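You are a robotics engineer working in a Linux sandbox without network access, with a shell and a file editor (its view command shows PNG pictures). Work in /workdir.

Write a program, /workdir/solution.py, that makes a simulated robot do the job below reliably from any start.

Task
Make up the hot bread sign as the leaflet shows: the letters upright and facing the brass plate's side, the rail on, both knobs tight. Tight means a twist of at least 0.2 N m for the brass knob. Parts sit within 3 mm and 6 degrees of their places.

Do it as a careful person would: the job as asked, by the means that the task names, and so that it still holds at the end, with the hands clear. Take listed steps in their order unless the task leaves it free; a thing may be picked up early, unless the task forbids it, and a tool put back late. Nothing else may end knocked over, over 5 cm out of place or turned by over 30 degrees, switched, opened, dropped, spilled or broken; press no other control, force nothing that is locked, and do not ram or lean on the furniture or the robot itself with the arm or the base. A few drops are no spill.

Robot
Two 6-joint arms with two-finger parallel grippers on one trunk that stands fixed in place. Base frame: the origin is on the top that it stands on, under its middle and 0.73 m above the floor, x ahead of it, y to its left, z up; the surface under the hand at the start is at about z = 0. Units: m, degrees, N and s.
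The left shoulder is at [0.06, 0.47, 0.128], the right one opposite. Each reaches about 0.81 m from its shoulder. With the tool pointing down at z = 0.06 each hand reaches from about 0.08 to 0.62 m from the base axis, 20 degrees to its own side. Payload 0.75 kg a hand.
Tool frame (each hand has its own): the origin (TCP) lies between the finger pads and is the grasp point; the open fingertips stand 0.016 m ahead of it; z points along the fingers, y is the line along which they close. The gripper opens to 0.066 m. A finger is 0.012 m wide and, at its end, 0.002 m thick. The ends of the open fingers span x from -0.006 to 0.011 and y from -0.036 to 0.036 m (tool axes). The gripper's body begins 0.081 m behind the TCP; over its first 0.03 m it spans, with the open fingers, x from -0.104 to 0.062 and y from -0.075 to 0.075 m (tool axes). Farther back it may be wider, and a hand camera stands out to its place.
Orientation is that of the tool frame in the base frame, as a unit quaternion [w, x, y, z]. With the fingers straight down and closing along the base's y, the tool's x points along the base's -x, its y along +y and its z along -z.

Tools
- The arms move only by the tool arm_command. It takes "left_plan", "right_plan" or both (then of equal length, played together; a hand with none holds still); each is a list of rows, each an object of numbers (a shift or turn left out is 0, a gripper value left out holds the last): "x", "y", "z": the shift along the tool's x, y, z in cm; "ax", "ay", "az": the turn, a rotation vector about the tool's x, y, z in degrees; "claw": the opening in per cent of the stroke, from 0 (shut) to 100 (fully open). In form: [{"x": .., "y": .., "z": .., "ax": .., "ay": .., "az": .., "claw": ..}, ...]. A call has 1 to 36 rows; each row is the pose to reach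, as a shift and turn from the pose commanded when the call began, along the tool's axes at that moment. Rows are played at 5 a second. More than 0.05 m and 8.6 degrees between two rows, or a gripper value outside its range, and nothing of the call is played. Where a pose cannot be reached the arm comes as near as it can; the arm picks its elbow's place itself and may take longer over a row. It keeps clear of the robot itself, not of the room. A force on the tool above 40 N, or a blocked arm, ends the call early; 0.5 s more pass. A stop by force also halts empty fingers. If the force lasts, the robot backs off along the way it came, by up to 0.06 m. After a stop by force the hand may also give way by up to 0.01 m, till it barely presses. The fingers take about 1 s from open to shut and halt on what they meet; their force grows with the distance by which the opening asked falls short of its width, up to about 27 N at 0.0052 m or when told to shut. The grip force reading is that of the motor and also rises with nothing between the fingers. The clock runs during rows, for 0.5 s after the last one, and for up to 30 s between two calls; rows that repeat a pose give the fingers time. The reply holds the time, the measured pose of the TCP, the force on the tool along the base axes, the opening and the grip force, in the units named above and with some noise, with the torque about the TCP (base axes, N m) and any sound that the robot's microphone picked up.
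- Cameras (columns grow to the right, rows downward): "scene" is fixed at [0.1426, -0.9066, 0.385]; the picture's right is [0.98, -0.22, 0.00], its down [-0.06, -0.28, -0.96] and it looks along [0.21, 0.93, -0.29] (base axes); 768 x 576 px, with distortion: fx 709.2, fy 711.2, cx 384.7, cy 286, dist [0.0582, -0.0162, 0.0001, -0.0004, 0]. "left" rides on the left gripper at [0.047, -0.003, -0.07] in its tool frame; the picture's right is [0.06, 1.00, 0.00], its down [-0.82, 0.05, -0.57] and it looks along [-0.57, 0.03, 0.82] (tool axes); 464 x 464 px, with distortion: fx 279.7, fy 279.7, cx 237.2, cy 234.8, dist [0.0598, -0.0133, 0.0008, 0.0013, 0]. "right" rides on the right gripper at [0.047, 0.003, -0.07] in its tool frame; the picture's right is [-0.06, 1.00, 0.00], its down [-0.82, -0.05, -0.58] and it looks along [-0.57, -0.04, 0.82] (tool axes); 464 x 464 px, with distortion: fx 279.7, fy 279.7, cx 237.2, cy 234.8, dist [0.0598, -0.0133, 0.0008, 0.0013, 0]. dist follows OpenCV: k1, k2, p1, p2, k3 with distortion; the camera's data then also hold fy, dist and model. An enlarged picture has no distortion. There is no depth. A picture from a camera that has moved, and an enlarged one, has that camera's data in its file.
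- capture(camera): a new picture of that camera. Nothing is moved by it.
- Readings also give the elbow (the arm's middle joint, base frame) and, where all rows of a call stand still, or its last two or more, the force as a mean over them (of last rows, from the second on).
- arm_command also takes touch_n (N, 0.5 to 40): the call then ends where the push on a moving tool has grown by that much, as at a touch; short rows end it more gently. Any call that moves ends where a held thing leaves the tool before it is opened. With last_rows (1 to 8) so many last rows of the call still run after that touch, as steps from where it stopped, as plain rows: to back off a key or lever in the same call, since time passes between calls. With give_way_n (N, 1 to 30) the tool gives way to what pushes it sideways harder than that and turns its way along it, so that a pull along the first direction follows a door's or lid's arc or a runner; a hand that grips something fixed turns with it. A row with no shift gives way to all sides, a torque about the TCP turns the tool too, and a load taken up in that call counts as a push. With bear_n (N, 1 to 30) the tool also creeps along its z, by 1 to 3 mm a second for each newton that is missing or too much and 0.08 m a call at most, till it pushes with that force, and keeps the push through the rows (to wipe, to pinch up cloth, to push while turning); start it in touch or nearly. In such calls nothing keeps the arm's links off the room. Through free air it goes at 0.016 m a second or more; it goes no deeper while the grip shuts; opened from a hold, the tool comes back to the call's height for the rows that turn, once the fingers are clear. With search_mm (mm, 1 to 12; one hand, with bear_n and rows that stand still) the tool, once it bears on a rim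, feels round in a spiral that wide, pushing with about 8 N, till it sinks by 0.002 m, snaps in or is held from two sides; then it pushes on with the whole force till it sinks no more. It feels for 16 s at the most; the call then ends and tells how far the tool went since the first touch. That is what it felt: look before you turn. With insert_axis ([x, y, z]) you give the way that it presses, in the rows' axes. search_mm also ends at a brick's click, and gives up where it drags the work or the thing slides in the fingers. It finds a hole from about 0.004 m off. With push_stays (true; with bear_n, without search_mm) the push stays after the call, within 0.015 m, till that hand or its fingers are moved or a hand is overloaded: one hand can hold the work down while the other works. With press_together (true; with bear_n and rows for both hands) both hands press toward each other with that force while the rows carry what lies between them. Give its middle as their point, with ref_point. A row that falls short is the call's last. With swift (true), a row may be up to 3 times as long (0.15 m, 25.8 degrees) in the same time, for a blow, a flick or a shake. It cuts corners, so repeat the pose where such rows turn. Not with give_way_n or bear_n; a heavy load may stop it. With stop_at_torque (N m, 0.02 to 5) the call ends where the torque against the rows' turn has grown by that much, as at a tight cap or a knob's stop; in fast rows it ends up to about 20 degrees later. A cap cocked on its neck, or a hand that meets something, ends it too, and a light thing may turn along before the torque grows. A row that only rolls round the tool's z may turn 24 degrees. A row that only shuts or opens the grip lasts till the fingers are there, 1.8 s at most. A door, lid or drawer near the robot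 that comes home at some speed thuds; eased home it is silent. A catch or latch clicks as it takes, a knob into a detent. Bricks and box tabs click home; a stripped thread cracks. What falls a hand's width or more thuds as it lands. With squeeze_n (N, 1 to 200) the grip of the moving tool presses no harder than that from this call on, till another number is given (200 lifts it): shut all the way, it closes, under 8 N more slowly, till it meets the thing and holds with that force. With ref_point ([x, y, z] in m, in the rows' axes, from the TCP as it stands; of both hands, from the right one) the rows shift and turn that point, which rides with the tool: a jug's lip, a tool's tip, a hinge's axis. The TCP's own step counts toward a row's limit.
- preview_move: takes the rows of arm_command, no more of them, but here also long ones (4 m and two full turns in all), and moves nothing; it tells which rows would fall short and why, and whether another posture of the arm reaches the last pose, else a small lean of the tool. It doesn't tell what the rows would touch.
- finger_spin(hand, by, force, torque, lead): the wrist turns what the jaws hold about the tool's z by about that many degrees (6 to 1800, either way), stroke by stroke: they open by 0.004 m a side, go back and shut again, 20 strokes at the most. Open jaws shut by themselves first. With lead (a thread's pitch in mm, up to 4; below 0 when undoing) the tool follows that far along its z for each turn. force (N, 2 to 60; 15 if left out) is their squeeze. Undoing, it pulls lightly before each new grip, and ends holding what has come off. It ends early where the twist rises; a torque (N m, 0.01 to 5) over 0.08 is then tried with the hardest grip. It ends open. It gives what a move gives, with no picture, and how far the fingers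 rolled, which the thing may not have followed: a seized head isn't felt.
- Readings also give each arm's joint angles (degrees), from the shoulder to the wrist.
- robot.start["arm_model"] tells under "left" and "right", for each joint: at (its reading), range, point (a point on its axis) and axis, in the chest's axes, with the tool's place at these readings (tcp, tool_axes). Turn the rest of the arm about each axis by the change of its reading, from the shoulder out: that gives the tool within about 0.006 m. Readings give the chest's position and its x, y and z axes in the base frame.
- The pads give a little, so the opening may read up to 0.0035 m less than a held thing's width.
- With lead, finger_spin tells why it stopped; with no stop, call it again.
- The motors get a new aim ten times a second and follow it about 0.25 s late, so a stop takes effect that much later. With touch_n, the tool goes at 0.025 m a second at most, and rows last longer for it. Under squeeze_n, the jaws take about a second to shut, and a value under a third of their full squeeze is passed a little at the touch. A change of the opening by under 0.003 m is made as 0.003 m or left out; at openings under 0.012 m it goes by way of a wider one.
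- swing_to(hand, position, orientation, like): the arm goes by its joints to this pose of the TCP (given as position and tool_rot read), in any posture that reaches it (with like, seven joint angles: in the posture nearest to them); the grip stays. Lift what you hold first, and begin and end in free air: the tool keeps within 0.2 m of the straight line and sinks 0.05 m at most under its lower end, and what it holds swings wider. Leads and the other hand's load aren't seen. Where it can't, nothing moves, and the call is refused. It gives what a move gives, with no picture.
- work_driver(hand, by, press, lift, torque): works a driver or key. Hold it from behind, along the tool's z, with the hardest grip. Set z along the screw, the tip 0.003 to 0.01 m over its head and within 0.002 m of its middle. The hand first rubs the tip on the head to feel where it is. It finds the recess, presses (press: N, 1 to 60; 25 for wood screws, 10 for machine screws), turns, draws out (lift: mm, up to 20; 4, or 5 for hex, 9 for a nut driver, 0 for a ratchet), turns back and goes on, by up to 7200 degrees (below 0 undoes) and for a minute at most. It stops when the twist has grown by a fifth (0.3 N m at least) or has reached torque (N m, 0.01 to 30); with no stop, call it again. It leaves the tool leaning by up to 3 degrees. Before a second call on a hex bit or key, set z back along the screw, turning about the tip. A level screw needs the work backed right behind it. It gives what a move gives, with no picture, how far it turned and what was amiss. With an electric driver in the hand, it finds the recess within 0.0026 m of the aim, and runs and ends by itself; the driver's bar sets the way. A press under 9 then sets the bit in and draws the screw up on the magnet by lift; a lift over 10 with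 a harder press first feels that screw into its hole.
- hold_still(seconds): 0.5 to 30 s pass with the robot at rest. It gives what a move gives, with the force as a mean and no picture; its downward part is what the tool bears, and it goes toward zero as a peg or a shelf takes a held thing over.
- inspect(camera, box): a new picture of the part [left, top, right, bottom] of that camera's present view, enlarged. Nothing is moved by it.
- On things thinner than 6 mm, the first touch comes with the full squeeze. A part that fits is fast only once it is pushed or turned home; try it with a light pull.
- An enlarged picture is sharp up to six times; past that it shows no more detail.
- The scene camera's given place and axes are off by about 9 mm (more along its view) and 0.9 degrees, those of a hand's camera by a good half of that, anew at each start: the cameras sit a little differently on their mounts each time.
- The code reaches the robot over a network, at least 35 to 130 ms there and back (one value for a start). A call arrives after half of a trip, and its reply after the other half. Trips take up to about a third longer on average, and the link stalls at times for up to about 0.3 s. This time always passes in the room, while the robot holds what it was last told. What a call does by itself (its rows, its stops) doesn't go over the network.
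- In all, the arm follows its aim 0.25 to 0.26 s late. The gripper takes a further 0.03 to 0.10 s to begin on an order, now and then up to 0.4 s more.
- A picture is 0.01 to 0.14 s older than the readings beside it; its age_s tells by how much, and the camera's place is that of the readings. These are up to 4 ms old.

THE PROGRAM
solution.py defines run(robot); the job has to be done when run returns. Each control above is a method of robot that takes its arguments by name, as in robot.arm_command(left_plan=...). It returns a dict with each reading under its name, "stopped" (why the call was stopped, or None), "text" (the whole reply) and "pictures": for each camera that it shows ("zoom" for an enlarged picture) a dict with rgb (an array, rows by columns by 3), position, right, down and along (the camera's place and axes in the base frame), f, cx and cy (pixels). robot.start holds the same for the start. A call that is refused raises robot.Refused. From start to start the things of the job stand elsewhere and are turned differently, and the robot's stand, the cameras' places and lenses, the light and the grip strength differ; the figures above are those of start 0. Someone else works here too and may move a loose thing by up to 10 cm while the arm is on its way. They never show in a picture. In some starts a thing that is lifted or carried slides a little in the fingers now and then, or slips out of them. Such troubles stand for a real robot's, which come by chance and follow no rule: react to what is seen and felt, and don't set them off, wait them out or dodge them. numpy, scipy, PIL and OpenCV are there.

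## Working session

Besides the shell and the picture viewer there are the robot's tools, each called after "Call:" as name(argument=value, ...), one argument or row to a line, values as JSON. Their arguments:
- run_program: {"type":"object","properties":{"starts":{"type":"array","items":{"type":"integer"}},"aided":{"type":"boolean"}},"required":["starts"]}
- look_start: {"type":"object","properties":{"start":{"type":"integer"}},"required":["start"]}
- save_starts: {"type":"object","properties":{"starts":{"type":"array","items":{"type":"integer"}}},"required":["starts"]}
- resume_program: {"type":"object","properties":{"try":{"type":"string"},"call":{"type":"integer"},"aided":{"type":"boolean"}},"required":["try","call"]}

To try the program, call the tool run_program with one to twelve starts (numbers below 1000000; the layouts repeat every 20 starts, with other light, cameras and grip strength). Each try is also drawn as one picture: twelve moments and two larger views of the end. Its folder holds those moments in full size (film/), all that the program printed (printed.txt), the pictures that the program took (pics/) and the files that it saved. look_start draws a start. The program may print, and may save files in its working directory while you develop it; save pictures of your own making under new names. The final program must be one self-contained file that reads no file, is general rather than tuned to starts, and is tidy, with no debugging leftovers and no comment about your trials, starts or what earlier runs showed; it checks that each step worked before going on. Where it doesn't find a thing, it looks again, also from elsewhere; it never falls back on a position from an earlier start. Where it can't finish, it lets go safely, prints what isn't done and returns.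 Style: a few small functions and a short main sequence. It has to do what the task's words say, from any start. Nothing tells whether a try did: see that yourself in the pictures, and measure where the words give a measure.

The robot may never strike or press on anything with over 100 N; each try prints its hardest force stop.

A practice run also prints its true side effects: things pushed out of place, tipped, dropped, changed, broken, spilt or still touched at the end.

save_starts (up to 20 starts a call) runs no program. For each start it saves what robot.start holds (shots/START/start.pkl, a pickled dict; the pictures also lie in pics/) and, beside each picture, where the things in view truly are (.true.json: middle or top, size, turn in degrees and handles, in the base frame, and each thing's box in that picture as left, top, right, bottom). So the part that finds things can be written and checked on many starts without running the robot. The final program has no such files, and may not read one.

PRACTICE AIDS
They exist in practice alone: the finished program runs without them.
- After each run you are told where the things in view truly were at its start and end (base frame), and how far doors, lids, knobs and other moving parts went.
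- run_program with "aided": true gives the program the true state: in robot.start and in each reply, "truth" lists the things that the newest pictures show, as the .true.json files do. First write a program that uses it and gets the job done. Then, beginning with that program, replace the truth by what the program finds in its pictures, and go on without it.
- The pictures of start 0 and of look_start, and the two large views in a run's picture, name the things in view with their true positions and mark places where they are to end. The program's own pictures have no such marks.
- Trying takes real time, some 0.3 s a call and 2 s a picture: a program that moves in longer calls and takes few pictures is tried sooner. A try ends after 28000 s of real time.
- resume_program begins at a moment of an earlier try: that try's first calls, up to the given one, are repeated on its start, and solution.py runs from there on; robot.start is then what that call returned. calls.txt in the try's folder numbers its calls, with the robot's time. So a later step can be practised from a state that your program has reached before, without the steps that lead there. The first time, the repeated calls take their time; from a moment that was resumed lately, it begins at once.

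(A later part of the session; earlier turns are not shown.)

```bash
cd /workdir && cat src/p7_job.py; cat src/dev.py src/log.py
```

```text
# ---------------------------------------------------------------- handling parts

GENTLY = dict(push=(0, 0, 0))


def watch(world, arm, thing):
    """Measures where a thing is now, and makes sure that it has not been moved."""
    before, view = apply(thing.pose(), thing.shape.points), world.look(arm)
    if not world.sees(view, thing) or norm(apply(thing.pose(), thing.shape.points) - before, axis=1).max() > 0.008:
        raise Trouble(f"the {thing.name} is no longer where it was")


def gripping(arm):
    return abs(arm.width - span(arm.load, inv(arm.grip.value))) < 0.004


def check_grip(arms):
    if not all(map(gripping, arms)):
        raise Trouble(f"the fingers do not hold the {arms[0].load.name}")


def reach(world, part, hold):
    """Brings the open fingers round a part, looking at it on the way."""
    rig, landmark = world.rig, part.holder if isinstance(part.holder, Rack) else part
    arms = [arm for arm in rig.arms if arm.side in hold]
    park(rig, but=[arms[0], part.holder])
    for arm in arms:
        grip = hold[arm.side]
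        arm.grip = Unknown(inv(grip))
        fly(rig, arm, part.pose() @ grip @ shift(z=-90) @ inv(grip), opening=opening_for(part, grip))
        watch(world, arm, landmark)
    rig.back(arms, 35, part.pose())
    for arm in arms:
        watch(world, arm, landmark)
    rig.settle(arms, part.pose(), (1, 1, 1.5))
    return arms


def shut(world, arms, part):
    """Shuts the fingers on a part, which centres it between them."""
    world.rig.stay(arms, opening=0)
    T = part.pose()
    world.belief.fix(part.place)
    for arm in arms:
        off = (inv(arm.pose()) @ T @ inv(arm.grip.value))[:3, 3]
        arm.load, arm.grip = part, Unknown(pose(off * (1, 0, 1)) @ arm.grip.value)
        part.holder, part.place = arm, arm.grip
        world.doubt(part, spread((1, 0.6, 1), (1, 1.5, 0.7)))
    check_grip(arms)


def let_go(world, arms):
    world.rig.stay(arms, opening=opening_for(arms[0].load, inv(arms[0].grip.value)))
    for arm in arms:
        world.belief.fix(arm.grip)
        arm.load = None


def leave(world, arms, part):
    """Draws the open fingers back from a part and checks that it has stayed."""
    world.rig.back(arms, 40)
    for arm in arms:
        watch(world, arm, part)


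def take(world, part, hold):
    """Grips a part, lifts it clear and measures how it sits in the fingers."""
    arms = reach(world, part, hold)
    shut(world, arms, part)
    world.rig.lift(arms, shift(z=25), 5, **GENTLY)
    world.rig.lift(arms, shift(z=-25) @ part.lift)
    check_grip(arms)
    for arm in arms:
        world.sees(world.look(arm), part)
    return arms


def carry(rig, arms, T):
    if len(arms) == 1:
        fly(rig, arms[0], T)
    rig.move(arms, T)
    check_grip(arms)


def set_down(world, arms, T):
    rig, part = world.rig, arms[0].load
    carry(rig, arms, part.lift @ T)
    for above in (part.lift, shift(z=15)):
        rig.settle(arms, above @ T, 4)
        for arm in arms:
            view = world.look(arm)
            world.sees(view, world.base)
            world.sees(view, part)
    rig.settle(arms, shift(z=4) @ T, 1.5)
    rig.move(arms, shift(z=-2) @ T, 1.5, **GENTLY)
    let_go(world, arms)
    world.put(part, None, T, part.slack(2, 2))
    leave(world, arms, part)


def put_aside(world, arms):
    """Stands the part on a free spot; the rail may also go on its rest."""
    part, hold = arms[0].load, {arm.side: inv(arm.grip.value) for arm in arms}
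    obstacles = world.poses(but=part)
    spots = free_spots(part, obstacles)
    if part is world.rail and world.rest.known():
        spots += [(0, world.rest.pose() @ shift(z=REST_TOP) @ turn(z=yaw)) for yaw in (0, 180)]
    spot = cheapest(spots, lambda spot: effort(part, hold, spot[1], obstacles)
                    + min(effort(part, next_hold, spot[1], obstacles) for next_hold in part.seating_holds))
    if spot is None:
        raise Trouble(f"there is no room to put the {part.name} down")
    set_down(world, arms, spot[1])


def drag(world, part, hold, T):
    arms = reach(world, part, hold)
    shut(world, arms, part)
    world.rig.move(arms, shift(z=1) @ T, 6, **GENTLY)
    let_go(world, arms)
    world.put(part, None, T, PUSHED)
    world.rig.back(arms, 60)
    world.sees(world.look(arms[0]), part)


def turn_upright(world, part, first, second, T):
    """One hand lifts a part that lies on its side or back. The other takes it over by its top and puts it down."""
    rig, lying = world.rig, part.pose()
    giver = take(world, part, first)
    carry(rig, giver, rolled(T, lying))
    rig.move(giver, T)
    taker = reach(world, part, second)
    shut(world, taker, part)
    let_go(world, giver)
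    rig.back(giver, 90)
    park(rig, but=taker)
    rig.move(taker, rolled(T, np.eye(4)))
    put_aside(world, taker)


# ---------------------------------------------------------------- making up the sign

NUDGES = [(0, 0), (0, 0), (-1, 0), (1, 0), (0, 1), (0, -1), (-1, -1), (1, 1), (-1, 1), (1, -1), (-2, 0), (2, 0)]
JOLTED, WORKED_LOOSE = spread((0.5, 0.5, 0), (0, 0, 0.2)), spread((0.3, 0.2, 0.5), (0.7, 1, 0.3))
SEATED = spread((0.3, 0.3, 0.7), 0.3)
TIGHT = 0.245  # N m, with the wrist's own friction


def insert(world, arms, seat):
    """Lowers the part into its seat in the base. Where it lands on the rim, it is lifted and aimed anew."""
    rig, base, part = world.rig, world.base, arms[0].load

    def mouth(x, y, z):
        return base.pose() @ shift(x, y, z + part.depth) @ seat

    def sunk():
        return min(-arm.miss(mouth(0, 0, 0))[2] for arm in arms)

    def take_aim():
        check_grip(arms)
        world.doubt(base, JOLTED)
        for arm in arms:
            view = world.look(arm)
            world.sees(view, base)
            if part is not world.rail:  # whose edges do not show against the base
                world.doubt(part, WORKED_LOOSE)
                world.sees(view, part)

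    carry(rig, arms, mouth(0, 0, part.hover))
    world.doubt(base, JOLTED)
    for arm in arms:
        watch(world, arm, base)
    take_aim()
    for nudge in NUDGES:
        rig.settle(arms, mouth(*nudge, 6), (1, 1, 2), tries=2)
        take_aim()
        rig.settle(arms, mouth(*nudge, 2), (part.aim, part.aim, 1.5))
        rig.move(arms, mouth(*nudge, -5.5), 1.5, **GENTLY)
        if sunk() > 3.5:
            rig.move(arms, mouth(*nudge, -part.depth - 2), 2.5, **GENTLY)
            if sunk() > part.depth - part.leeway:
                return check_grip(arms)
        rig.lift(arms, shift(z=sunk() + 6), 4, **GENTLY)
    raise Trouble(f"the {part.name} does not go in")


def bring(world, part, hold, goal, stops):
    """Takes a part to a stop on the table, or into the base."""
    seat = inv(world.base.pose()) @ goal
    arms = take(world, part, hold)
    if stops:
        set_down(world, arms, goal)
        return
    insert(world, arms, seat)
    let_go(world, arms)
    world.put(part, world.base, seat, SEATED)
    world.doubt(world.base, JOLTED)
    leave(world, arms, part)


def advance(world, part):
    """Takes a part one step toward its seat: rights it, moves it on or slides it free."""
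    locate(world, [world.base, part.root()])
    for planner, action in ((meeting, turn_upright), (route, bring), (slide, drag)):
        if plan := planner(world, part):
            part.failed_holds.append(plan[0])
            action(world, part, *plan)
            part.failed_holds.pop()
            return
    raise Trouble(f"the {part.name} cannot be gripped where it lies")


def install(world, part):
    for _ in range(8):
        if part.holder is world.base:
            return world.belief.fix(part.place)
        advance(world, part)
    raise Trouble(f"the {part.name} gets no nearer to its seat")


def stroke(rig, arm):
    """Turns the knob, pressing on it, as far as the wrist goes. Where the twist rises, gives three readings of it."""
    twists = []
    rig.stay([arm], opening=0)
    rig.stay([arm], push=(0, 0, -7))
    while arm.q[5] < rad(140) and len(twists) < 3 and arm.width > KNOB.size[0] - 0.0014:
        rig.roll(arm, 8 if twists else 22)
        if twists or arm.torque > 0.18:
            twists.append(arm.torque)
    return twists


def tighten(world, knob):
    """Screws a knob down its post, gripping it anew for each stroke, until it is tight on the rail."""
    rig, base, post, firm = world.rig, world.base, knob.place.value[:2, 3], 0
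    hold = min(knob.turning_holds, key=lambda hold: effort(knob, hold, knob.pose(), world.poses(but=knob)))
    world.doubt(knob, SEATED)
    [arm] = reach(world, knob, hold)
    for _ in range(16):
        if not firm or arm.q[5] > rad(60):
            rig.roll(arm, -158 - deg(arm.q[5]))
        place = inv(base.pose()) @ arm.tip()
        world.put(knob, base, pose((*post, knob.place.value[2, 3])) @ turn(z=heading(place)), SEATED)
        world.doubt(base, JOLTED)
        watch(world, arm, knob)
        rig.settle([arm], knob.pose(), (0.6, 0.6, 1.2), tries=4)
        height = arm.tip()[2, 3]
        twists = stroke(rig, arm)
        knob.place.value = shift(z=np.clip((arm.tip()[2, 3] - height) / MM, -0.85, 0)) @ knob.place.value
        rig.stay([arm], opening=opening_for(knob, hold[arm.side]))
        if knob.place.value[2, 3] < (RAIL_TOP + 2.5) * MM:
            firm += sum(twist > TIGHT for twist in twists)
        if firm >= 3:
            return leave(world, [arm], knob)
    raise Trouble("the knob does not come tight")


# ---------------------------------------------------------------- the job

def draw_back(world):
    """Gets the hands away from whatever they touch. A part that is no longer between the fingers is lost."""
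    rig = world.rig
    for arm in rig.arms:
        part = arm.load
        if part and not gripping(arm):
            let_go(world, [arm])
            if not any(other.load is part for other in rig.arms):
                world.lose(part)
        elif not part:
            rig.stay([arm], opening=min(arm.width + 0.01, STROKE))
    rig.back(rig.arms, 50)


def review(world, thing):
    """Looks whether a thing is where it is thought to be. A long one may seem so when it is not, and is sought anew."""
    holding = [arm for arm in world.rig.arms if arm.load is thing]
    if holding:
        put_aside(world, holding)
    elif thing.known():
        views = (gaze(world, thing.centre(), range(yaw, yaw + 120, 30), height=300) for yaw in (-60, 60, 180))
        if thing.holder is None and thing.shape.size[0] > 0.1 or not any(v and world.sees(v, thing) for v in views):
            world.lose(thing)
    locate(world, [thing.root()])


def persist(world, step, *parts):
    """Does a step. After a failure it frees the hands, looks at the things anew and tries again."""
    for attempt in range(8):
        try:
            if attempt:
                draw_back(world)
                for thing in dict.fromkeys([*set(parts) & {world.rail}, world.base, *(p.root() for p in parts), *parts]):
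                    review(world, thing)
            return step(world, *parts)
        except Trouble as trouble:
            print("Setback:", trouble)
    raise Trouble("too many setbacks")


def survey(world):
    """Finds the things on the table and reads the letters."""
    locate(world, [world.base])
    for arm in world.rig.arms:
        calibrate(world, arm)
    find(world, [world.leaflet, world.rail, world.rest, *world.racks, *world.knobs])
    locate(world, [world.rail, *world.racks, *world.knobs])
    for rack in world.racks:
        read_rack(world, rack)
    if Counter(WORD) - Counter(tile.letter for tile in world.tiles):
        for rack in world.racks:
            world.lose(rack)
        raise Trouble("some letters were not found")


def set_letters(world):
    persist(world, survey)
    for letter, x in zip(WORD, SLOT_X):
        slot = apply(world.base.pose(), (x * MM, 0, 0))
        tile = min((tile for tile in world.tiles if tile.letter == letter and not tile.seats),
                   key=lambda tile: norm(tile.centre() - slot))
        tile.seats = [shift(x, 0, SLOT_FLOOR)]
        persist(world, install, tile)


def put_rail_on(world):
    persist(world, install, world.rail)


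def screw_knobs_on(world):
    posts = sorted((-POST_X, POST_X), key=lambda x: (world.base.pose() @ shift(x))[1, 3])
    for knob, x in zip(sorted(world.knobs, key=lambda knob: knob.centre()[1]), posts):
        knob.seats = [shift(x, 0, POST_TIP - knob.depth) @ turn(z=yaw) for yaw in ANY_YAW]
        persist(world, install, knob)
        persist(world, tighten, knob)


def stand_down(world):
    """Puts down whatever the hands still hold and takes them clear."""
    holding = [arm for arm in world.rig.arms if arm.load]
    with suppress(Trouble):
        if holding:
            put_aside(world, holding)
    with suppress(Trouble):
        draw_back(world)
        park(world.rig)


def run(robot):
    world = World(robot)
    to_do = {"the letters": set_letters, "the rail": put_rail_on, "the knobs": screw_knobs_on}
    try:
        for name, step in list(to_do.items()):
            step(world)
            del to_do[name]
    except Trouble as trouble:
        print(f"Not done: {', '.join(to_do)} ({trouble}).")
    stand_down(world)


# DEV ----------------------------------------------------------------
import os, sys
np.set_printoptions(precision=2, suppress=True, linewidth=200)
DEV = dict(robot=None, k=0, out='.', f=None, fits=[], reply=None)
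def say(*a):
    if DEV['f'] is None: DEV['f'] = open(DEV['out'] + '/dev.txt', 'w')
    print(DEV['robot'].n, ' '.join(' '.join(map(str, a)).split()).replace('[ ', '['), file=DEV['f'], flush=True)
def fmt(T): return f"{(T[:3, 3] * 1000).round(1)} {Rotation.from_matrix(T[:3, :3]).as_euler('xyz', True).round(1)}"
def force(arm): return DEV['reply'][arm.side + '_force']
def overlay(view, T, E, k=2):
    if not hasattr(view, 'img'):
        view.img = cv2.resize((255 * (view.rgb[:, :, ::-1] / 255).clip(0, 1) ** 0.7).astype(np.uint8), None, fx=k, fy=k, interpolation=cv2.INTER_CUBIC)
        cs = cv2.findContours(cv2.resize(view.clear, None, fx=k, fy=k), cv2.RETR_LIST, cv2.CHAIN_APPROX_SIMPLE)[0]
        cv2.drawContours(view.img, cs, -1, (255, 128, 0), 1)
    px = view.project(T, E[:, :3]); ok = view.shows(px)
    if ok.sum() > 1:
        h, n, w = view.match(T, E[ok], 2); good = (w > .3) & (norm(h - px[ok], axis=1) < 1.2)
        for (u, v), g in zip((px[ok] + 0.5) * k - 0.5, good): cv2.circle(view.img, (int(round(u)), int(round(v))), 1, (0, 255, 0) if g else (0, 0, 255), -1)
    cv2.imwrite(f"{DEV['out']}/f{getattr(view, 'n', DEV['robot'].n):03d}.jpg", view.img, [1, 80])
_measure = World.measure
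def measure(self, view, model, outline, scatter=None):
    t = _time.time(); prior = model(); fit, accept = _measure(self, view, model, outline, scatter)
    DEV['fits'].append(f"{fit.share:.2f}/{fit.count}")
    def acc():
        if DEV.get('quiet'): return accept()
        DEV['fits'].append('d' + fmt(inv(prior) @ twist(fit.x) @ prior)); accept(); overlay(view, model(), outline(model()))
    return fit, acc
World.measure = measure
_sees = World.sees
def sees(self, view, thing, *a, **k):
    DEV['fits'] = []; r = _sees(self, view, thing, *a, **k)
    if not r: T = inv(view.camera()) @ thing.pose(); overlay(view, T, self.outline(thing, T))
    say(view.arm.side[0], 'sees' if r else 'MISSES', thing.name, *DEV['fits'], '->', fmt(thing.place.value))
    return r
World.sees = sees
_call = Rig.call
def call(self, control, **k):
    r = DEV['reply'] = _call(self, control, **k)
    extra = {a: b for a, b in r.items() if not a.startswith(('left_', 'right_', 'chest', 'left joints', 'right joints')) and a not in ('t', 'text', 'pictures', 'truth', 'arm_model') and b is not None}
    if extra: say('REPLY', extra)
    return r
Rig.call = call
def _trouble(self, *a): Exception.__init__(self, *a); say('TROUBLE', *a)
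Trouble.__init__ = _trouble
def calib(arm): say('calib', arm.side, deg(arm.offset.value), deg(arm.flex.value), fmt(arm.mount.value), 'play', fmt(arm.play.value))
_follow = Rig.follow
def follow(self, *a, **k):
    try: _follow(self, *a, **k)
    except Trouble as e:
        if not (hasattr(type(DEV['robot']), 'replay') and str(e).endswith('None')): raise
Rig.follow = follow
_squared = squared_up
def squared_up(view, face, size):
    im = _squared(view, face, size); DEV['k'] += 1
    cv2.imwrite(f"{DEV['out']}/p{DEV['robot'].n:03d}_{DEV['k']:02d}_{size[0]}.png", im[..., ::-1].astype(np.uint8)); return im
_recognise = recognise
def recognise(world, thing, place, views):
    DEV['fits'] = []; DEV['quiet'] = True; r = _recognise(world, thing, place, views); DEV['quiet'] = False
    if r and len(views) > 1:
        for v in views: T = inv(v.camera()) @ thing.pose(); overlay(v, T, world.outline(thing, T))
    say('recognise', thing.name, len(views), r, *DEV['fits'][:len(views) * len(thing.rests)][:16], fmt(thing.pose() if thing.known() else place)); return r
_look = World.look
def look(self, *a):
    v = _look(self, *a); v.n = DEV['robot'].n; return v
World.look = look
_route = route
def route(world, part):
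    t = _time.process_time(); r = _route(world, part)
    if r: say('ROUTE', part.name, getattr(part, 'letter', ''), 'from', fmt(part.pose()), 'stops', r[2], 'to', fmt(r[1]), {k: fmt(g) for k, g in r[0].items()}, round(_time.process_time() - t, 1))
    return r
_meeting = meeting
def meeting(world, part):
    t = _time.process_time(); r = _meeting(world, part)
    if r: say('MEET', part.name, fmt(part.pose()), {k: (fmt(g), deg(inverse(k, r[2] @ g)).round()) for k, g in (r[0] | r[1]).items()}, fmt(r[2]), round(_time.process_time() - t, 1))
    return r
_slide = slide
def slide(world, part):
    r = _slide(world, part)
    if r: say('SLIDE', part.name, fmt(part.pose()), {k: fmt(g) for k, g in r[0].items()}, fmt(r[1]))
    return r
_stroke = stroke
def stroke(rig, arm):
    DEV['tw'] = []; r = _stroke(rig, arm); say('twists', any(t > TIGHT for t in r), DEV.pop('tw'), arm.width); return r
_move = Rig.move
def move(self, arms, T, step=20, **k):
    _move(self, arms, T, step, **k)
    if 'push' in k: say('PUSH', [(arm.miss(T), force(arm)) for arm in arms])
Rig.move = move
_settle = Rig.settle
def settle(self, arms, T, within, **k):
    n = DEV['robot'].n; _settle(self, arms, T, within, **k); say('settle', DEV['robot'].n - n, [arm.miss(T) for arm in arms])
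Rig.settle = settle
_roll = Rig.roll
def roll(self, arm, d):
    _roll(self, arm, d); DEV.setdefault('tw', []).append(round(arm.torque * 100))
Rig.roll = roll
_let_go = let_go
def let_go(world, arms, *a, **k):
    say('let go at', fmt(inv(world.base.pose()) @ arms[0].tip()) if world.base.known() else '', [(arm.width, force(arm)) for arm in arms], DEV.pop('tw', '')); _let_go(world, arms, *a, **k)
_read_rack = read_rack
def read_rack(world, rack):
    _read_rack(world, rack); say('LETTERS', [t.letter for t in world.tiles if t.holder is rack])
    if rack is world.racks[1]:
        for t in world.things[1:9]: say('FOUND', t.name, fmt(t.pose()) if t.known() else None)
_run = run
def run(robot):
    DEV['robot'] = robot if hasattr(type(robot), 'replay') else Logged(robot)
    t = _time.time(); c = _time.process_time()
    try: _run(DEV['robot'])
    finally: say('END real', round(_time.time() - t), 'cpu', round(_time.process_time() - c))
import pickle, time as _time
class Logged:
    def __init__(s, robot):
        s.r = robot; s.start = robot.start; s.Refused = robot.Refused; s.n = 0
        s.f = open('log.pkl', 'wb'); s.put('start', {}, robot.start)
    def put(s, name, kw, r):
        q = dict(r); q['pictures'] = {c: {k: (v if k != 'rgb' else cv2.imencode('.png', v)[1]) for k, v in p.items()} for c, p in r.get('pictures', {}).items()}
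        pickle.dump((s.n, name, kw, q), s.f); s.f.flush()
    def note(s, name, **kw):
        pickle.dump((s.n, name, kw, {}), s.f); s.f.flush()
    def __getattr__(s, name):
        def call(**kw):
            s.n += 1
            r = getattr(s.r, name)(**kw)
            s.put(name, kw, r)
            return r
        return call
```

```bash
cd /workdir && ls; ls runs 2>/dev/null | tail -5; cat events.py; cat summ.py; cat tr.py; cat t_tone.py; cat /tmp/tw.py
```

```text
build.sh
crop.py
data.py
ed.py
events.py
fine.py
found.pkl
geo.py
ins.py
mock.py
mont.py
old
pecks.py
pics
plan.py
replay.py
runs
shots
slides.py
solution.py
src
start0
summ.py
t_col.py
t_eval.py
t_find.py
t_fingers.py
t_fric.py
t_leaf.py
t_tone.py
tight.py
tr.py
turns.py
util.py
023_start123
023_start124
023_start125
023_start126
023_start127
"""records the estimator's events of a run (exact replay) and plays them to the present solution.py"""
from replay import *
import inspect as I
LAST={'021_110':264,'021_113':448,'021_114':750,'021_115':519,'021_119':805,'021_121':455,'021_122':470,'021_127':662}
def record(d):
    if os.path.exists(d+'/events.pkl'): return pickle.load(open(d+'/events.pkl','rb'))
    m=module(d+'/solution.py'); E=[]; m.overlay=lambda *a,**k:None; depth=[0]; R=Replay(d); m.print=lambda *a,**k:print(*a,**k) if k else None
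    def wrap(o,name,rec,nest=True,before=None):
        f=getattr(o,name)
        def g(*a,**k):
            b=before(*a,**k) if before else None; depth[0]+=nest
            try: r=f(*a,**k)
            finally: depth[0]-=nest
            e=rec(r,b,*a,**k)
            if e: E.append(e)
            return r
        setattr(o,name,g)
    ix=lambda w,t:w.things.index(t) if t else None
    wrap(m.Rig,'call',lambda r,b,*a,**k:('read',R.i),False)
    wrap(m.World,'look',lambda r,b,w,arm,box=None:('look',arm.side,R.i,box,R.n),False)
    wrap(m.World,'sees',lambda r,b,w,v,t,*a,**k:('sees',v.n,ix(w,t),r))
    laid=[]; wrap(m,'lay',lambda r,b,w,t,T,vs:laid.append(T))
    wrap(m,'recognise',lambda r,b,w,t,p,vs:r and len(vs)>1 and ('lay',ix(w,t),laid[-1],[v.n for v in vs]))
    wrap(m,'orient',lambda r,b,w,t:('flip',ix(w,t),min(t.flips,key=lambda f:m.norm(b@f-t.pose()))),True,lambda w,t:t.pose())
    wrap(m,'shut',lambda r,b,w,arms,t,*a,**k:('shut',b,ix(w,t)),True,lambda w,arms,t,*x,**k:{a.side:a.grip.value for a in arms})
    wrap(m,'let_go',lambda r,b,w,arms:('let_go',[a.side for a in arms],None,None))
    wrap(m,'insert',lambda r,b,w,arms,seat:('home',[a.side for a in arms],1,seat,R.n),False)
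    wrap(m.World,'put',lambda r,b,w,t,h,p,cov=None:not depth[0] and R.i>3 and ('put',ix(w,t),ix(w,h),p,cov))
    wrap(m.World,'doubt',lambda r,b,w,t,c:not depth[0] and ('doubt',ix(w,t),c))
    wrap(m,'install',lambda r,b,w,t,*a:('fix',ix(w,t)),False)
    out=f'/tmp/rp{os.getpid()}'; os.makedirs(out,exist_ok=True); m.DEV.update(out=out,f=None)
    R.L=[x for x in R.L if x[0]<=LAST.get(d[5:].replace('start',''),9999)]
    try: m.run(R)
    except (Done,m.Trouble): pass
    pickle.dump(E,open(d+'/events.pkl','wb')); return E
def play(d,tweak=None,draw=False,last=10**9):
    E=record(d); m=module('/workdir/solution.py'); R=Replay(d); out='/tmp/ev'+d.split('start')[1]; shutil.rmtree(out,ignore_errors=True); os.makedirs(out); m.DEV.update(out=out,f=None,robot=R)
    if not draw: m.overlay=lambda *a,**k:None
    last=min(last,LAST.get(d[5:].replace('start',''),last))
    if tweak: exec(tweak,vars(m))
    m.Rig.anchor=m.Rig.stay=lambda *a,**k:None; m.check_grip=lambda *a:None; w=m.World(R); A=dict(zip(m.SIDE,w.rig.arms)); V={}; T=lambda i:None if i is None else w.things[i]; S=[]; H=[]
    for e in E:
        k=e[0]
        if R.n>last: break
        if k=='read':
            r=R.L[e[1]][3]; R.n=R.L[e[1]][0]
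            for a in w.rig.arms: a.read(r)
            m.DEV['reply']=r
        elif k=='look': R.i=e[2]-1; V[e[4]]=w.look(A[e[1]],e[3])
        elif k=='sees':
            v,t=V[e[1]],T(e[2])
            if not t.known(): continue
            P=m.inv(t.pose())@v.arm.pose(); r=w.sees(v,t); D=m.inv(P)@m.inv(t.pose())@v.arm.pose(); f=[x for x in m.DEV['fits'] if x[0]!='d']
            near=m.norm(v.arm.pose()[2,3])<.135
            S.append(dict(d=d,n=e[1],kind=t.name[-4:]+('H' if isinstance(t.holder,m.Arm) else 'S' if t.holder else '')+('+'+v.arm.load.name[0] if v.arm.load and v.arm.load is not t else '')+('R' if t is w.base and w.rail.holder is t else '')+('_' if near else ''),ok=r,share=float(f[0].split('/')[0]),best=max(float(x.split('/')[0]) for x in f),count=int(f[0].split('/')[1]),x=m.untwist(D),place=t.place.value))
        elif k=='lay': m.lay(w,T(e[1]),e[2],[V[n] for n in e[3]])
        elif k=='flip': w.put(T(e[1]),None,T(e[1]).pose()@e[2],m.spread((1,1,.2),(.05,.05,.3)))
        elif k=='shut':
            for s,g in e[1].items(): A[s].grip=m.Unknown(g)
            m.shut(w,[A[s] for s in e[1]],T(e[2]))
        elif k=='home':
            for s in e[1] if e[2] else (): H.append((d,e[4],A[s].load.name,A[s].miss(w.base.pose()@e[3])*np.r_[[np.sign(A[s].grip.value[0,0])]*2,1] if A[s].load.name=='tile' else A[s].grip.value[:3,:3]@A[s].miss(w.base.pose()@e[3]),s))
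        elif k=='let_go':
            t=A[e[1][0]].load; m.let_go(w,[A[s] for s in e[1]])
            if e[3] is not None: w.put(t,T(e[2]),e[3],None if e[2] else m.spread((2,2,.2),(.1,.1,2)))
        elif k=='fix': w.belief.fix(T(e[1]).place)
        elif k=='put':
            w.put(T(e[1]),T(e[2]),e[3],e[4])
        elif k=='doubt' and T(e[1]).place.value is not None: w.doubt(T(e[1]),e[2])
    return S,H,[m.report(a) for a in w.rig.arms] if hasattr(m,'report') else []
def job(a): return play(*a)
def evaluate(dirs,tweak=None,draw=False):
    import multiprocessing as mp
    cv2.setNumThreads(1)
    with mp.Pool(2) as p: r=p.map(job,[(d,tweak,draw) for d in dirs],1)
    S=sum((x[0] for x in r),[]); H=sum((x[1] for x in r),[])
    for k in sorted({s['kind'] for s in S}):
        L=[s for s in S if s['kind']==k]; X=np.array([s['x'] for s in L]); sh=np.array([s['best'] for s in L]); lo=sorted(L,key=lambda s:s['best'])[:2]
        print(f"{k:9s} n{len(L)} miss{sum(not s['ok'] for s in L)} wide{sum(s['best']>s['share']+.1 for s in L)} cnt{np.median([s['count'] for s in L]):.0f} sh",*np.percentile(sh,[0,10,50]).round(2),'mm',*np.percentile(np.linalg.norm(X[:,:3],axis=1)*1000,[50,90,100]).round(1),*[f"{s['d'].split('start')[1]}:{s['n']}" for s in lo])
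    for k in('tile','rail','knob'):
        X=np.array([h[3] for h in H if h[2]==k])
        if len(X): print('home',k,len(X),X.mean(0),X.std(0),np.abs(X-X.mean(0)).max(0))
    return S,H,[x[2] for x in r]
if __name__=='__main__':
    r=evaluate(sorted(sum((glob.glob(g) for g in sys.argv[1].split(',')),[])),sys.argv[2] if len(sys.argv)>2 else None,len(sys.argv)>3); pickle.dump(r,open('/tmp/ev.pkl','wb'))
    for x in r[2]:
        if x: print(*x)
import sys,re,glob
for d in sorted(glob.glob(f'runs/{sys.argv[1]}_*')):
    out=[]
    for l in open(d+'/dev.txt'):
        w=l.split()
        if w[1]=='ROUTE':
            t=re.search(r"\{'(\w)\w+': '\[.*?\] \[\S+ (\S+)",l); out.append(f" {w[3] if w[2]=='tile' else w[2]}{t[1]}{abs(float(t[2])):.0f}".rstrip('0')+('>' if 'stops 0' not in l else ''))
        elif w[1] in('MEET','SLIDE'): out.append(' '+w[1])
        elif w[1]=='twists': out.append('T' if w[2]=='True' else 't')
        elif w[1]=='PUSH': out.append('.')
        elif w[1]=='TROUBLE': out.append(f'!({w[0]} {" ".join(w[2:9])})')
        elif len(w)>2 and w[2]=='MISSES': out.append('?')
        elif w[1]=='END': out.append(f' END {w[0]}')
    print(d.split('start')[1],''.join(out))
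import sys
from util import *
d,name,a,b=sys.argv[1],sys.argv[2],int(sys.argv[3]),int(sys.argv[4])
for n,c,kw,r in load(d):
    if a<=n<=b and r:
        t=[(list((np.array(t['centre'])*1000).round(1).tolist()),t['yaw'],t['tilt']) for t in r.get('truth',[]) if name in t['name']]
        s=' '.join(f"{k[0]}{(np.array(r[k+'_position'])*1000).round(1).tolist()} F{r[k+'_force']} w{r[k+'_width']*1000:.1f}" for k in('left','right') if k+'_plan' in kw)
        print(n,c[:3],kw.get('camera',''),s,t or '')
from replay import *
m=module('solution.py')
C=[pickle.load(open(f,'rb')) for f in sorted(glob.glob('/tmp/cases/*_0.pkl'))]
def view(c):
    v=m.View.__new__(m.View); v.rgb=c['rgb'].astype(np.float32); v.clear,v.focal,v.centre,v.dist=c['clear'],c['focal'],c['centre'],c['dist']; return v
def outline(tone):
    def f(T):
        E=m.TILE.edges.copy(); E[:,m.TONE]=tone; eye=m.inv(T)[:3,3]
        a,b=(((eye-E[:,m.POINT])*E[:,k]).sum(1)>0 for k in(m.FACE_A,m.FACE_B)); return E[a!=b]
    return f
def test(tone):
    P=[];A=[];X=[]
    for c in C:
        v=view(c); f=v.search(outline(tone),c['T'],c['cov'],c['cov']); P.append(m.merit(f)); X.append(f.moved*1000)
        T=c['T']@m.shift(0,35*(-1)**c['n'],0); cov=c['cov']+m.carried(T,m.PUSHED)*.3; g=v.search(outline(tone),T,cov,cov); A.append(m.merit(g)*(abs(m.apply(m.inv(c['T'])@m.twist(g.x)@T,(0,0,.03))[1])>.014))
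    return f"{np.round(tone,1)} present {np.percentile(P,[0,5,15,50])} absent {np.percentile(A,[50,85,95,100])} moved {np.percentile(X,[50,90,100])} {[C[k]['d']+':'+str(C[k]['n']) for k in np.argsort(P)[:4]]}"
if __name__=='__main__':
    import multiprocessing as mp
    I=np.array(m.IVORY)
    for r in mp.Pool(2).imap(test,[(-2,-1,4.2,.3,-.5,-.8),(-2,-1,3.6,.3,-.5,-.8),(-2,-1,3.2,.3,-.5,-.8),(-2,-1,3.6,0,-.7,-.7),(-2,0,2.6,0,-.7,-.7),(-2,-1,4,-.5,-.7,-.2)]): print(r)
_s2 = World.sees
def sees2(self, view, thing):
    if isinstance(thing, Tile) and not isinstance(thing.holder, Base):
        model = lambda: inv(view.camera()) @ thing.pose()
        J = self.belief.slope(model); T = model(); cov = J @ self.belief.cov @ J.T + 1e-12*np.eye(6)
        pickle.dump(dict(n=view.n, d=DEV['out'][-3:], held=thing.holder is not None, T=T, cov=cov, rgb=view.rgb.astype(np.uint8), clear=view.clear, focal=view.focal, centre=view.centre, dist=view.dist,
            others=[(type(o).__name__, inv(thing.pose()) @ P) for o, P in self.poses().items()]), open(f"/tmp/cases/{DEV['out'][-3:]}_{view.n}_{int(thing.holder is not None)}.pkl", 'wb'))
    return _s2(self, view, thing)
World.sees = sees2
```

```bash
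cd /workdir && export OMP_NUM_THREADS=1 OPENBLAS_NUM_THREADS=1; python summ.py 023; awk '$1>=615 && $1<=790' runs/023_start115/dev.txt | cut -c1-190 | grep -v "recognise" | head -150
```

```text
110  Pr>. Pr.. Ãr>. Ãr.. Or>. Ol.. Ql.. Ur>. Ul... El... Nl.. Tl.. Er>. El.. MEET?. raill.. knobr..?!(552 the knob is no longer where it)?!(568 the knob is no longer where it)tttttttTT knobl..tttttttTT END 958
113  Pr>. Pl.. Ãr22.. Or12.. Ql12.... Ur.. Er... Nl>. Nr.. Tl>. Tr.. El>. Er.. raill.. knobr..?!(501 the knob is no longer where it)tttttttTT knobl..tttttttT END 886
114  Pr>. Pl.. Ãr>. Ãl.. Or22... Ql12.... Ur..... Er?!(319 the letter rack is no longer where) Er12?!(337 the letter rack is no longer where) Er?!(369 the letter rack is no longer where) Er?!(386 the letter rack is no longer where) Er22?!(419 the letter rack is no longer where) Er12?!(439 the letter rack is no longer where) Er12?!(457 the letter rack is no longer where) Er?!(474 the letter rack is no longer where)!(474 too many setbacks) END 478
115  Pr>. Pl.. Ãr>. Ãl... Or22... Ql>. Ql... Ur... Er..... Nl22............. Tl>?. Tr.. El12>. Er.. raill.. knobr?!(629 the knob is no longer where it)??? knobr.....?!(697 the knob is no longer where it)??? knobr?!(727 the knob is no longer where it) knobr..?..?!(775 the knob is no longer where it)???!(841 the knob is nowhere to be seen)!(900 the knob is nowhere to be seen)!(965 the knob is nowhere to be seen)!(1030 the knob is nowhere to be seen)!(1030 too many setbacks) END 1034
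119  Pr>. Pl.. Ãr22.. Or22... Ql.. Ur..... Er... Nl22... Tl>. Tr... El>. Er.. raill.. knobr??...tttttttTTT knobl..ttttttttTTT END 986
121  Pr>. Pl.. Ãr>. Ãl............ Or>. Ol... Ql.. Ur12.. Er12..... Nl12............ Tl22... El>?. Er.. raill.. knobr..tttttttTT knobl25>?. knobl..tttttttTT END 1114
122  Pr.. Ãr.. Or..... Ql.. Ur12.. El.. Nl.. Tl.. Er>. El.. raill.. knobr25>!(409 the arm fell short: None) knobr25>!(448 the arm fell short: None) knobr25>!(487 the arm fell short: None) knobr25>!(522 the arm fell short: None) knobr25>!(561 the arm fell short: None)!(605 the knob cannot be gripped where it) knobr25>!(643 the arm fell short: None)!(687 the knob cannot be gripped where it)!(687 too many setbacks) END 691
123  Pr>. Pl.. Ãr>. Ãl.. Or>. Ol.... Ql...... Ur22.. Er12....... Nl... Tl12... El12.. raill.. knobr...tttttttT knobl!(753 the arm fell short: stopped in row) knobl???..?!(795 the knob is no longer where it)??? knobl???.?.?.?.........!(908 the knob does not go in)?.?!(925 the knob is no longer where it) knobl??.?.?..?!(971 the knob is no longer where it)???!(1031 the knob is nowhere to be seen)!(1086 the knob is nowhere to be seen)!(1141 the knob is nowhere to be seen)!(1141 too many setbacks) END 1145
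124  Pr.. Ãr.. Or.. Ql12...... Ur.. El..... Nl.. Tl.. Er>?. El.. raill.. knobr..tttttttT knobr25>. knobl..tttttttT END 845
125  Pr>. Pl.... Ãr>. Ãl............!(260 the tile does not go in). Ãl12........ Or22......... Ql12.. Ur.. Er..... Nl>. Nr.. Tl>. Tr.. El>. Er.... raill?!(709 the base is no longer where it)??. raill........?!(800 the rail is no longer where it)?? knobr?..tttttttTT?!(1025 the knob is no longer where it)?!(1044 the knob is no longer where it)?!(1063 the knob is no longer where it)?!(1082 the knob is no longer where it)?!(1101 the knob is no longer where it)?!(1120 the knob is no longer where it)T knobl..ttttttt?!(1330 the knob is no longer where it)T END 1371
126  Pr12>. Pl.. Ãr>. Ãl.. Or>. Ol.... Ql12... Ur12... Er.. Nl>. Nr..... Tl>. Tr.. El>. Er... raill.. knobr....tttttttTT knobl....tttttttTtTT END 1027
127  Pr>. Pl.. Ãr>. Ãl12... Or>. Ol... Ql.. Ur22............!(386 the tile does not go in). Ul.... Er12.. Nl.... Tl12.. El12.. raill.. knobr..tttttttTTttT knobl..tttttttTT END 1047
616 settle 5 [array([0.95, 0.47, 0.28]), array([-0.28, -0.66, 0.3 ])]
617 PUSH [(array([0.68, -0.72, -0.72]), [-0.5, 2.0, 6.4]), (array([-0.8 , -0.36, 0.12]), [1.8, -1.9, 7.1])]
618 PUSH [(array([1.11, 0.11, 1.69]), [3.0, 1.3, 13.5]), (array([-0.05, -0.44, 1.48]), [2.3, -0.1, 11.8])]
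618 let go at [-1.1 0. 69.6] [0. -0. -180.] [(0.0255, [3.0, 1.3, 13.5]), (0.0255, [2.3, -0.1, 11.8])]
621 l sees rail 0.71/234 0.71/234 d[0.4 -0.7 0.4] [0. -0.2 0.1] -> [-0. 0.1 70.2] [0. -0.2 -180. ]
622 r sees rail 0.69/189 0.69/189 d[-0.1 -0. 0. ] [-0. 0.1 0.1] -> [-0. 0.1 70.2] [-0. -0.1 -180. ]
622 ROUTE knob from [486.2 -338.9 -0. ] [0. -0. 1.8] stops 0 to [255.4 -189.8 91.3] [0. 0. 86.1] {'right': '[3. 0. 18.] [180. 0. 180.]'} 0.2
627 r sees knob 1.00/62 d[-1.7 -1.4 -0.5] [-0.1 0.1 3.2] -> [485.1 -339.7 -0. ] [-0. -0. 5.]
629 r MISSES knob 0.00/62 -0.00/62 -> [485.1 -339.7 -0. ] [-0. -0. 5.]
629 TROUBLE the knob is no longer where it was
641 r MISSES knob 0.00/62 0.00/62 -> [485.2 -339.7 -0. ] [-0. -0. 5.]
643 r MISSES knob 0.00/62 0.00/62 -> [485.2 -339.7 -0. ] [-0. -0. 5.]
645 r MISSES knob 0.00/62 0.00/62 -> [485.2 -339.7 -0. ] [-0. -0. 5.]
649 ROUTE knob from [396.6 -326.2 -0. ] [0. -0. 0.3] stops 0 to [255.8 -188.2 90.9] [-0. -0. 55.9] {'right': '[2.6 1.5 18. ] [-180. 0. -150.]'} 0.2
651 r sees knob 1.00/62 d[0.4 0.8 -0.4] [0.1 -0.1 0.4] -> [396.7 -325.9 -0. ] [0. -0. 0.7]
653 r sees knob 0.88/62 d[-0.3 0.4 -1. ] [-0. -0. 2.1] -> [396.6 -325.6 -0.1] [0. -0. 2.8]
657 settle 4 [array([0.66, -0.18, -0.14])]
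661 r sees knob 0.99/32 d[0.1 -0.2 -0.1] [-0.1 0.1 0. ] -> [2.6 -0.2 17.6] [179.9 -0.1 -150. ]
665 r sees base 0.85/161 d[-1.5 -0.9 0.1] [-0. -0.1 0. ] -> [269.1 4.5 -0.1] [0. -0. -94.1]
666 r sees base 0.86/159 d[-0.1 -0. 0.1] [-0. -0. 0.] -> [269.1 4.6 -0.1] [0. -0. -94.1]
666 r sees knob 0.80/32 0.83/32 d[-0. -0. -0.] [-0.1 0.1 0. ] -> [2.6 -0.2 17.6] [179.9 -0.2 -150. ]
667 settle 1 [array([0.1 , -0.33, -0.29])]
668 r sees base 0.89/158 d[-0. -0.3 0.1] [0. -0. 0.] -> [268.9 4.7 -0. ] [0. -0. -94.1]
668 r sees knob 0.75/32 0.76/33 d[-0.1 -0. 0. ] [-0. 0.1 0. ] -> [2.6 -0.2 17.6] [179.8 -0.3 -150.1]
672 settle 4 [array([-0.07, -0.14, -0.29])]
673 PUSH [(array([2.57, 0.75, 3.1 ]), [1.6, 3.4, 15.2])]
675 settle 1 [array([0.53, -0.53, 0.75])]
676 r sees base 0.90/158 d[0. 0.2 0.3] [-0. 0. -0.] -> [269. 4.6 -0. ] [0. -0. -94.1]
676 r sees knob 0.91/32 d[0.4 0.2 0.7] [-0.1 -0.1 -0. ] -> [2.2 -0.2 17. ] [179.7 -0.1 -150. ]
677 settle 1 [array([0.17, -0.28, -0.44])]
678 PUSH [(array([0.41, 0.13, 2.22]), [-1.1, -0.4, 14.5])]
680 settle 1 [array([0.72, -0.39, 0.39])]
681 r sees base 0.89/158 d[0.2 -0.3 -0. ] [-0. -0. 0.] -> [268.8 4.5 -0. ] [0. -0. -94.1]
681 r sees knob 0.84/33 0.78/33 d[0.2 0.1 0.3] [-0.1 -0.2 -0. ] -> [2. -0.2 16.7] [179.7 0.1 -150. ]
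684 settle 3 [array([-0.24, -0.53, -0.34])]
685 PUSH [(array([0.62, -0.11, 2.07]), [2.2, 2.5, 13.7])]
688 settle 2 [array([0.3 , 0.1 , -0.38])]
689 r sees base 0.90/159 d[-0.4 0.2 0.1] [0. -0. -0.] -> [268.9 4.8 -0. ] [0. -0. -94.1]
689 r sees knob 0.74/33 0.69/33 d[0.2 0.1 0.4] [0. -0.3 -0. ] -> [1.8 -0.3 16.3] [179.7 0.4 -150. ]
692 settle 3 [array([0.43, 0.03, 0.81])]
693 PUSH [(array([0.31, -0.01, 0.32]), [1.0, 1.9, 9.7])]
694 PUSH [(array([0.57, -0.12, 2.13]), [4.6, 6.8, 17.9])]
694 let go at [192.6 0.4 91.1] [-0. -0.1 149.9] [(0.0243, [4.6, 6.8, 17.9])]
697 r MISSES knob 0.01/62 0.17/62 -> [192. 0. 91.] [0. 0. 150.]
697 TROUBLE the knob is no longer where it was
713 r MISSES knob 0.03/62 0.24/62 -> [192. -0. 91.] [0. 0. 150.]
715 r MISSES knob 0.10/62 0.19/62 -> [192. -0. 91.] [0. 0. 150.]
717 r MISSES knob 0.20/62 0.19/62 -> [192. -0. 91.] [0. 0. 150.]
722 ROUTE knob from [173.6 -66.2 -0. ] [0. 0. 1.3] stops 0 to [255.7 -188.9 90.9] [0. 0. -94.] {'right': '[-3. 0. 18.] [180. 0. -0.]'} 0.2
725 r sees knob 0.84/62 0.84/62 d[-0.2 0.8 0.1] [0. 0. 1.3] -> [173.4 -65.7 -0. ] [-0. 0. 2.6]
727 r MISSES knob 0.43/62 0.54/62 -> [173.4 -65.7 -0. ] [-0. 0. 2.6]
727 TROUBLE the knob is no longer where it was
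739 r sees knob 0.82/62 0.80/62 d[-0.8 -0.9 -0.2] [-0.1 0.1 -0.7] -> [173.1 -66.1 -0. ] [0. 0. 1.9]
739 ROUTE knob from [173.1 -66.1 -0. ] [0. 0. 1.9] stops 0 to [255.5 -189.2 90.9] [-0. -0. 115.9] {'right': '[2.6 -1.5 18. ] [180. 0. 150.]'} 0.2
741 r sees knob 0.82/62 0.84/62 d[0.1 -0.4 0.3] [-0. -0. 0.8] -> [173.1 -66.2 -0. ] [0. 0. 2.8]
743 r sees knob 0.74/62 0.74/62 d[-1. -0.2 0.8] [0. -0. 0.6] -> [172.8 -66.3 0. ] [-0. 0. 3.3]
745 settle 2 [array([0.14, 0.8 , -0.18])]
749 r sees knob 0.48/37 0.77/36 d[-0.5 2. 2.4] [-0.1 -2.1 -0.4] -> [4. 1.4 15.9] [179.9 2.1 150.4]
753 r sees base 0.90/161 d[-2.3 -1. 0.3] [-0.1 -0. 0.1] -> [268.8 3.8 -0.1] [0. 0. -94.1]
754 r sees base 0.93/159 d[-0.1 -0. 0.1] [-0. -0. -0.] -> [268.8 3.9 -0. ] [0. -0. -94.1]
754 r sees knob 0.64/36 0.66/35 d[0.3 -0. 0. ] [-0.4 -1.2 0.1] -> [3.7 1.5 15.8] [179.4 3.3 150.3]
755 settle 1 [array([0.72, 0.28, -0.89])]
756 r sees base 0.93/150 d[0.4 -0.1 0.2] [0. 0. -0.] -> [268.7 3.6 -0. ] [0. -0. -94.1]
756 r sees knob 0.63/36 0.68/35 d[0.1 0. 0. ] [-0.3 -0.5 -0. ] -> [3.6 1.6 15.8] [179.1 3.9 150.3]
759 settle 3 [array([-0.39, 0.36, 0.29])]
760 PUSH [(array([0.64, -0.84, 2.05]), [1.9, 1.3, 11.3])]
763 settle 2 [array([-0.09, 0.33, -0.33])]
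764 r sees base 0.92/128 d[0.1 0. 0. ] [0. 0. 0.] -> [268.7 3.5 -0. ] [0. -0. -94.]
764 r sees knob 0.16/28 0.80/26 d[-1.2 -0.3 5.8] [0.1 0.3 0.7] -> [4.9 0.6 10.1] [179.2 3.5 149.6]
765 settle 1 [array([-0.4 , 0.12, 0.53])]
766 PUSH [(array([1.89, -2.3 , 3.1 ]), [0.9, 4.4, 12.4])]
768 settle 1 [array([0.35, -0.14, -0.69])]
769 r sees base 0.90/118 d[0. -0.2 0.1] [-0. 0. -0.] -> [268.6 3.5 -0. ] [0. -0. -94.1]
769 r MISSES knob 0.08/26 0.61/42 -> [4.9 0.6 10.1] [179.2 3.5 149.6]
770 settle 1 [array([0.03, 0.02, -0.43])]
771 PUSH [(array([1.16, -1.25, 1.97]), [3.3, 3.9, 10.6])]
772 PUSH [(array([1.17, -1.25, 3.57]), [0.5, 2.3, 9.1])]
772 let go at [189.6 0.4 92.5] [-0.5 -0.5 -149.7] [(0.0215, [0.5, 2.3, 9.1])]
775 r MISSES knob 0.09/62 0.52/62 -> [192. 0. 91.] [0. 0. -150.]
775 TROUBLE the knob is no longer where it was
787 r MISSES knob 0.06/62 0.53/62 -> [192. 0. 91.] [-0. -0. -150.]
789 r MISSES knob 0.14/62 0.66/62 -> [192. 0. 91.] [-0. -0. -150.]
```

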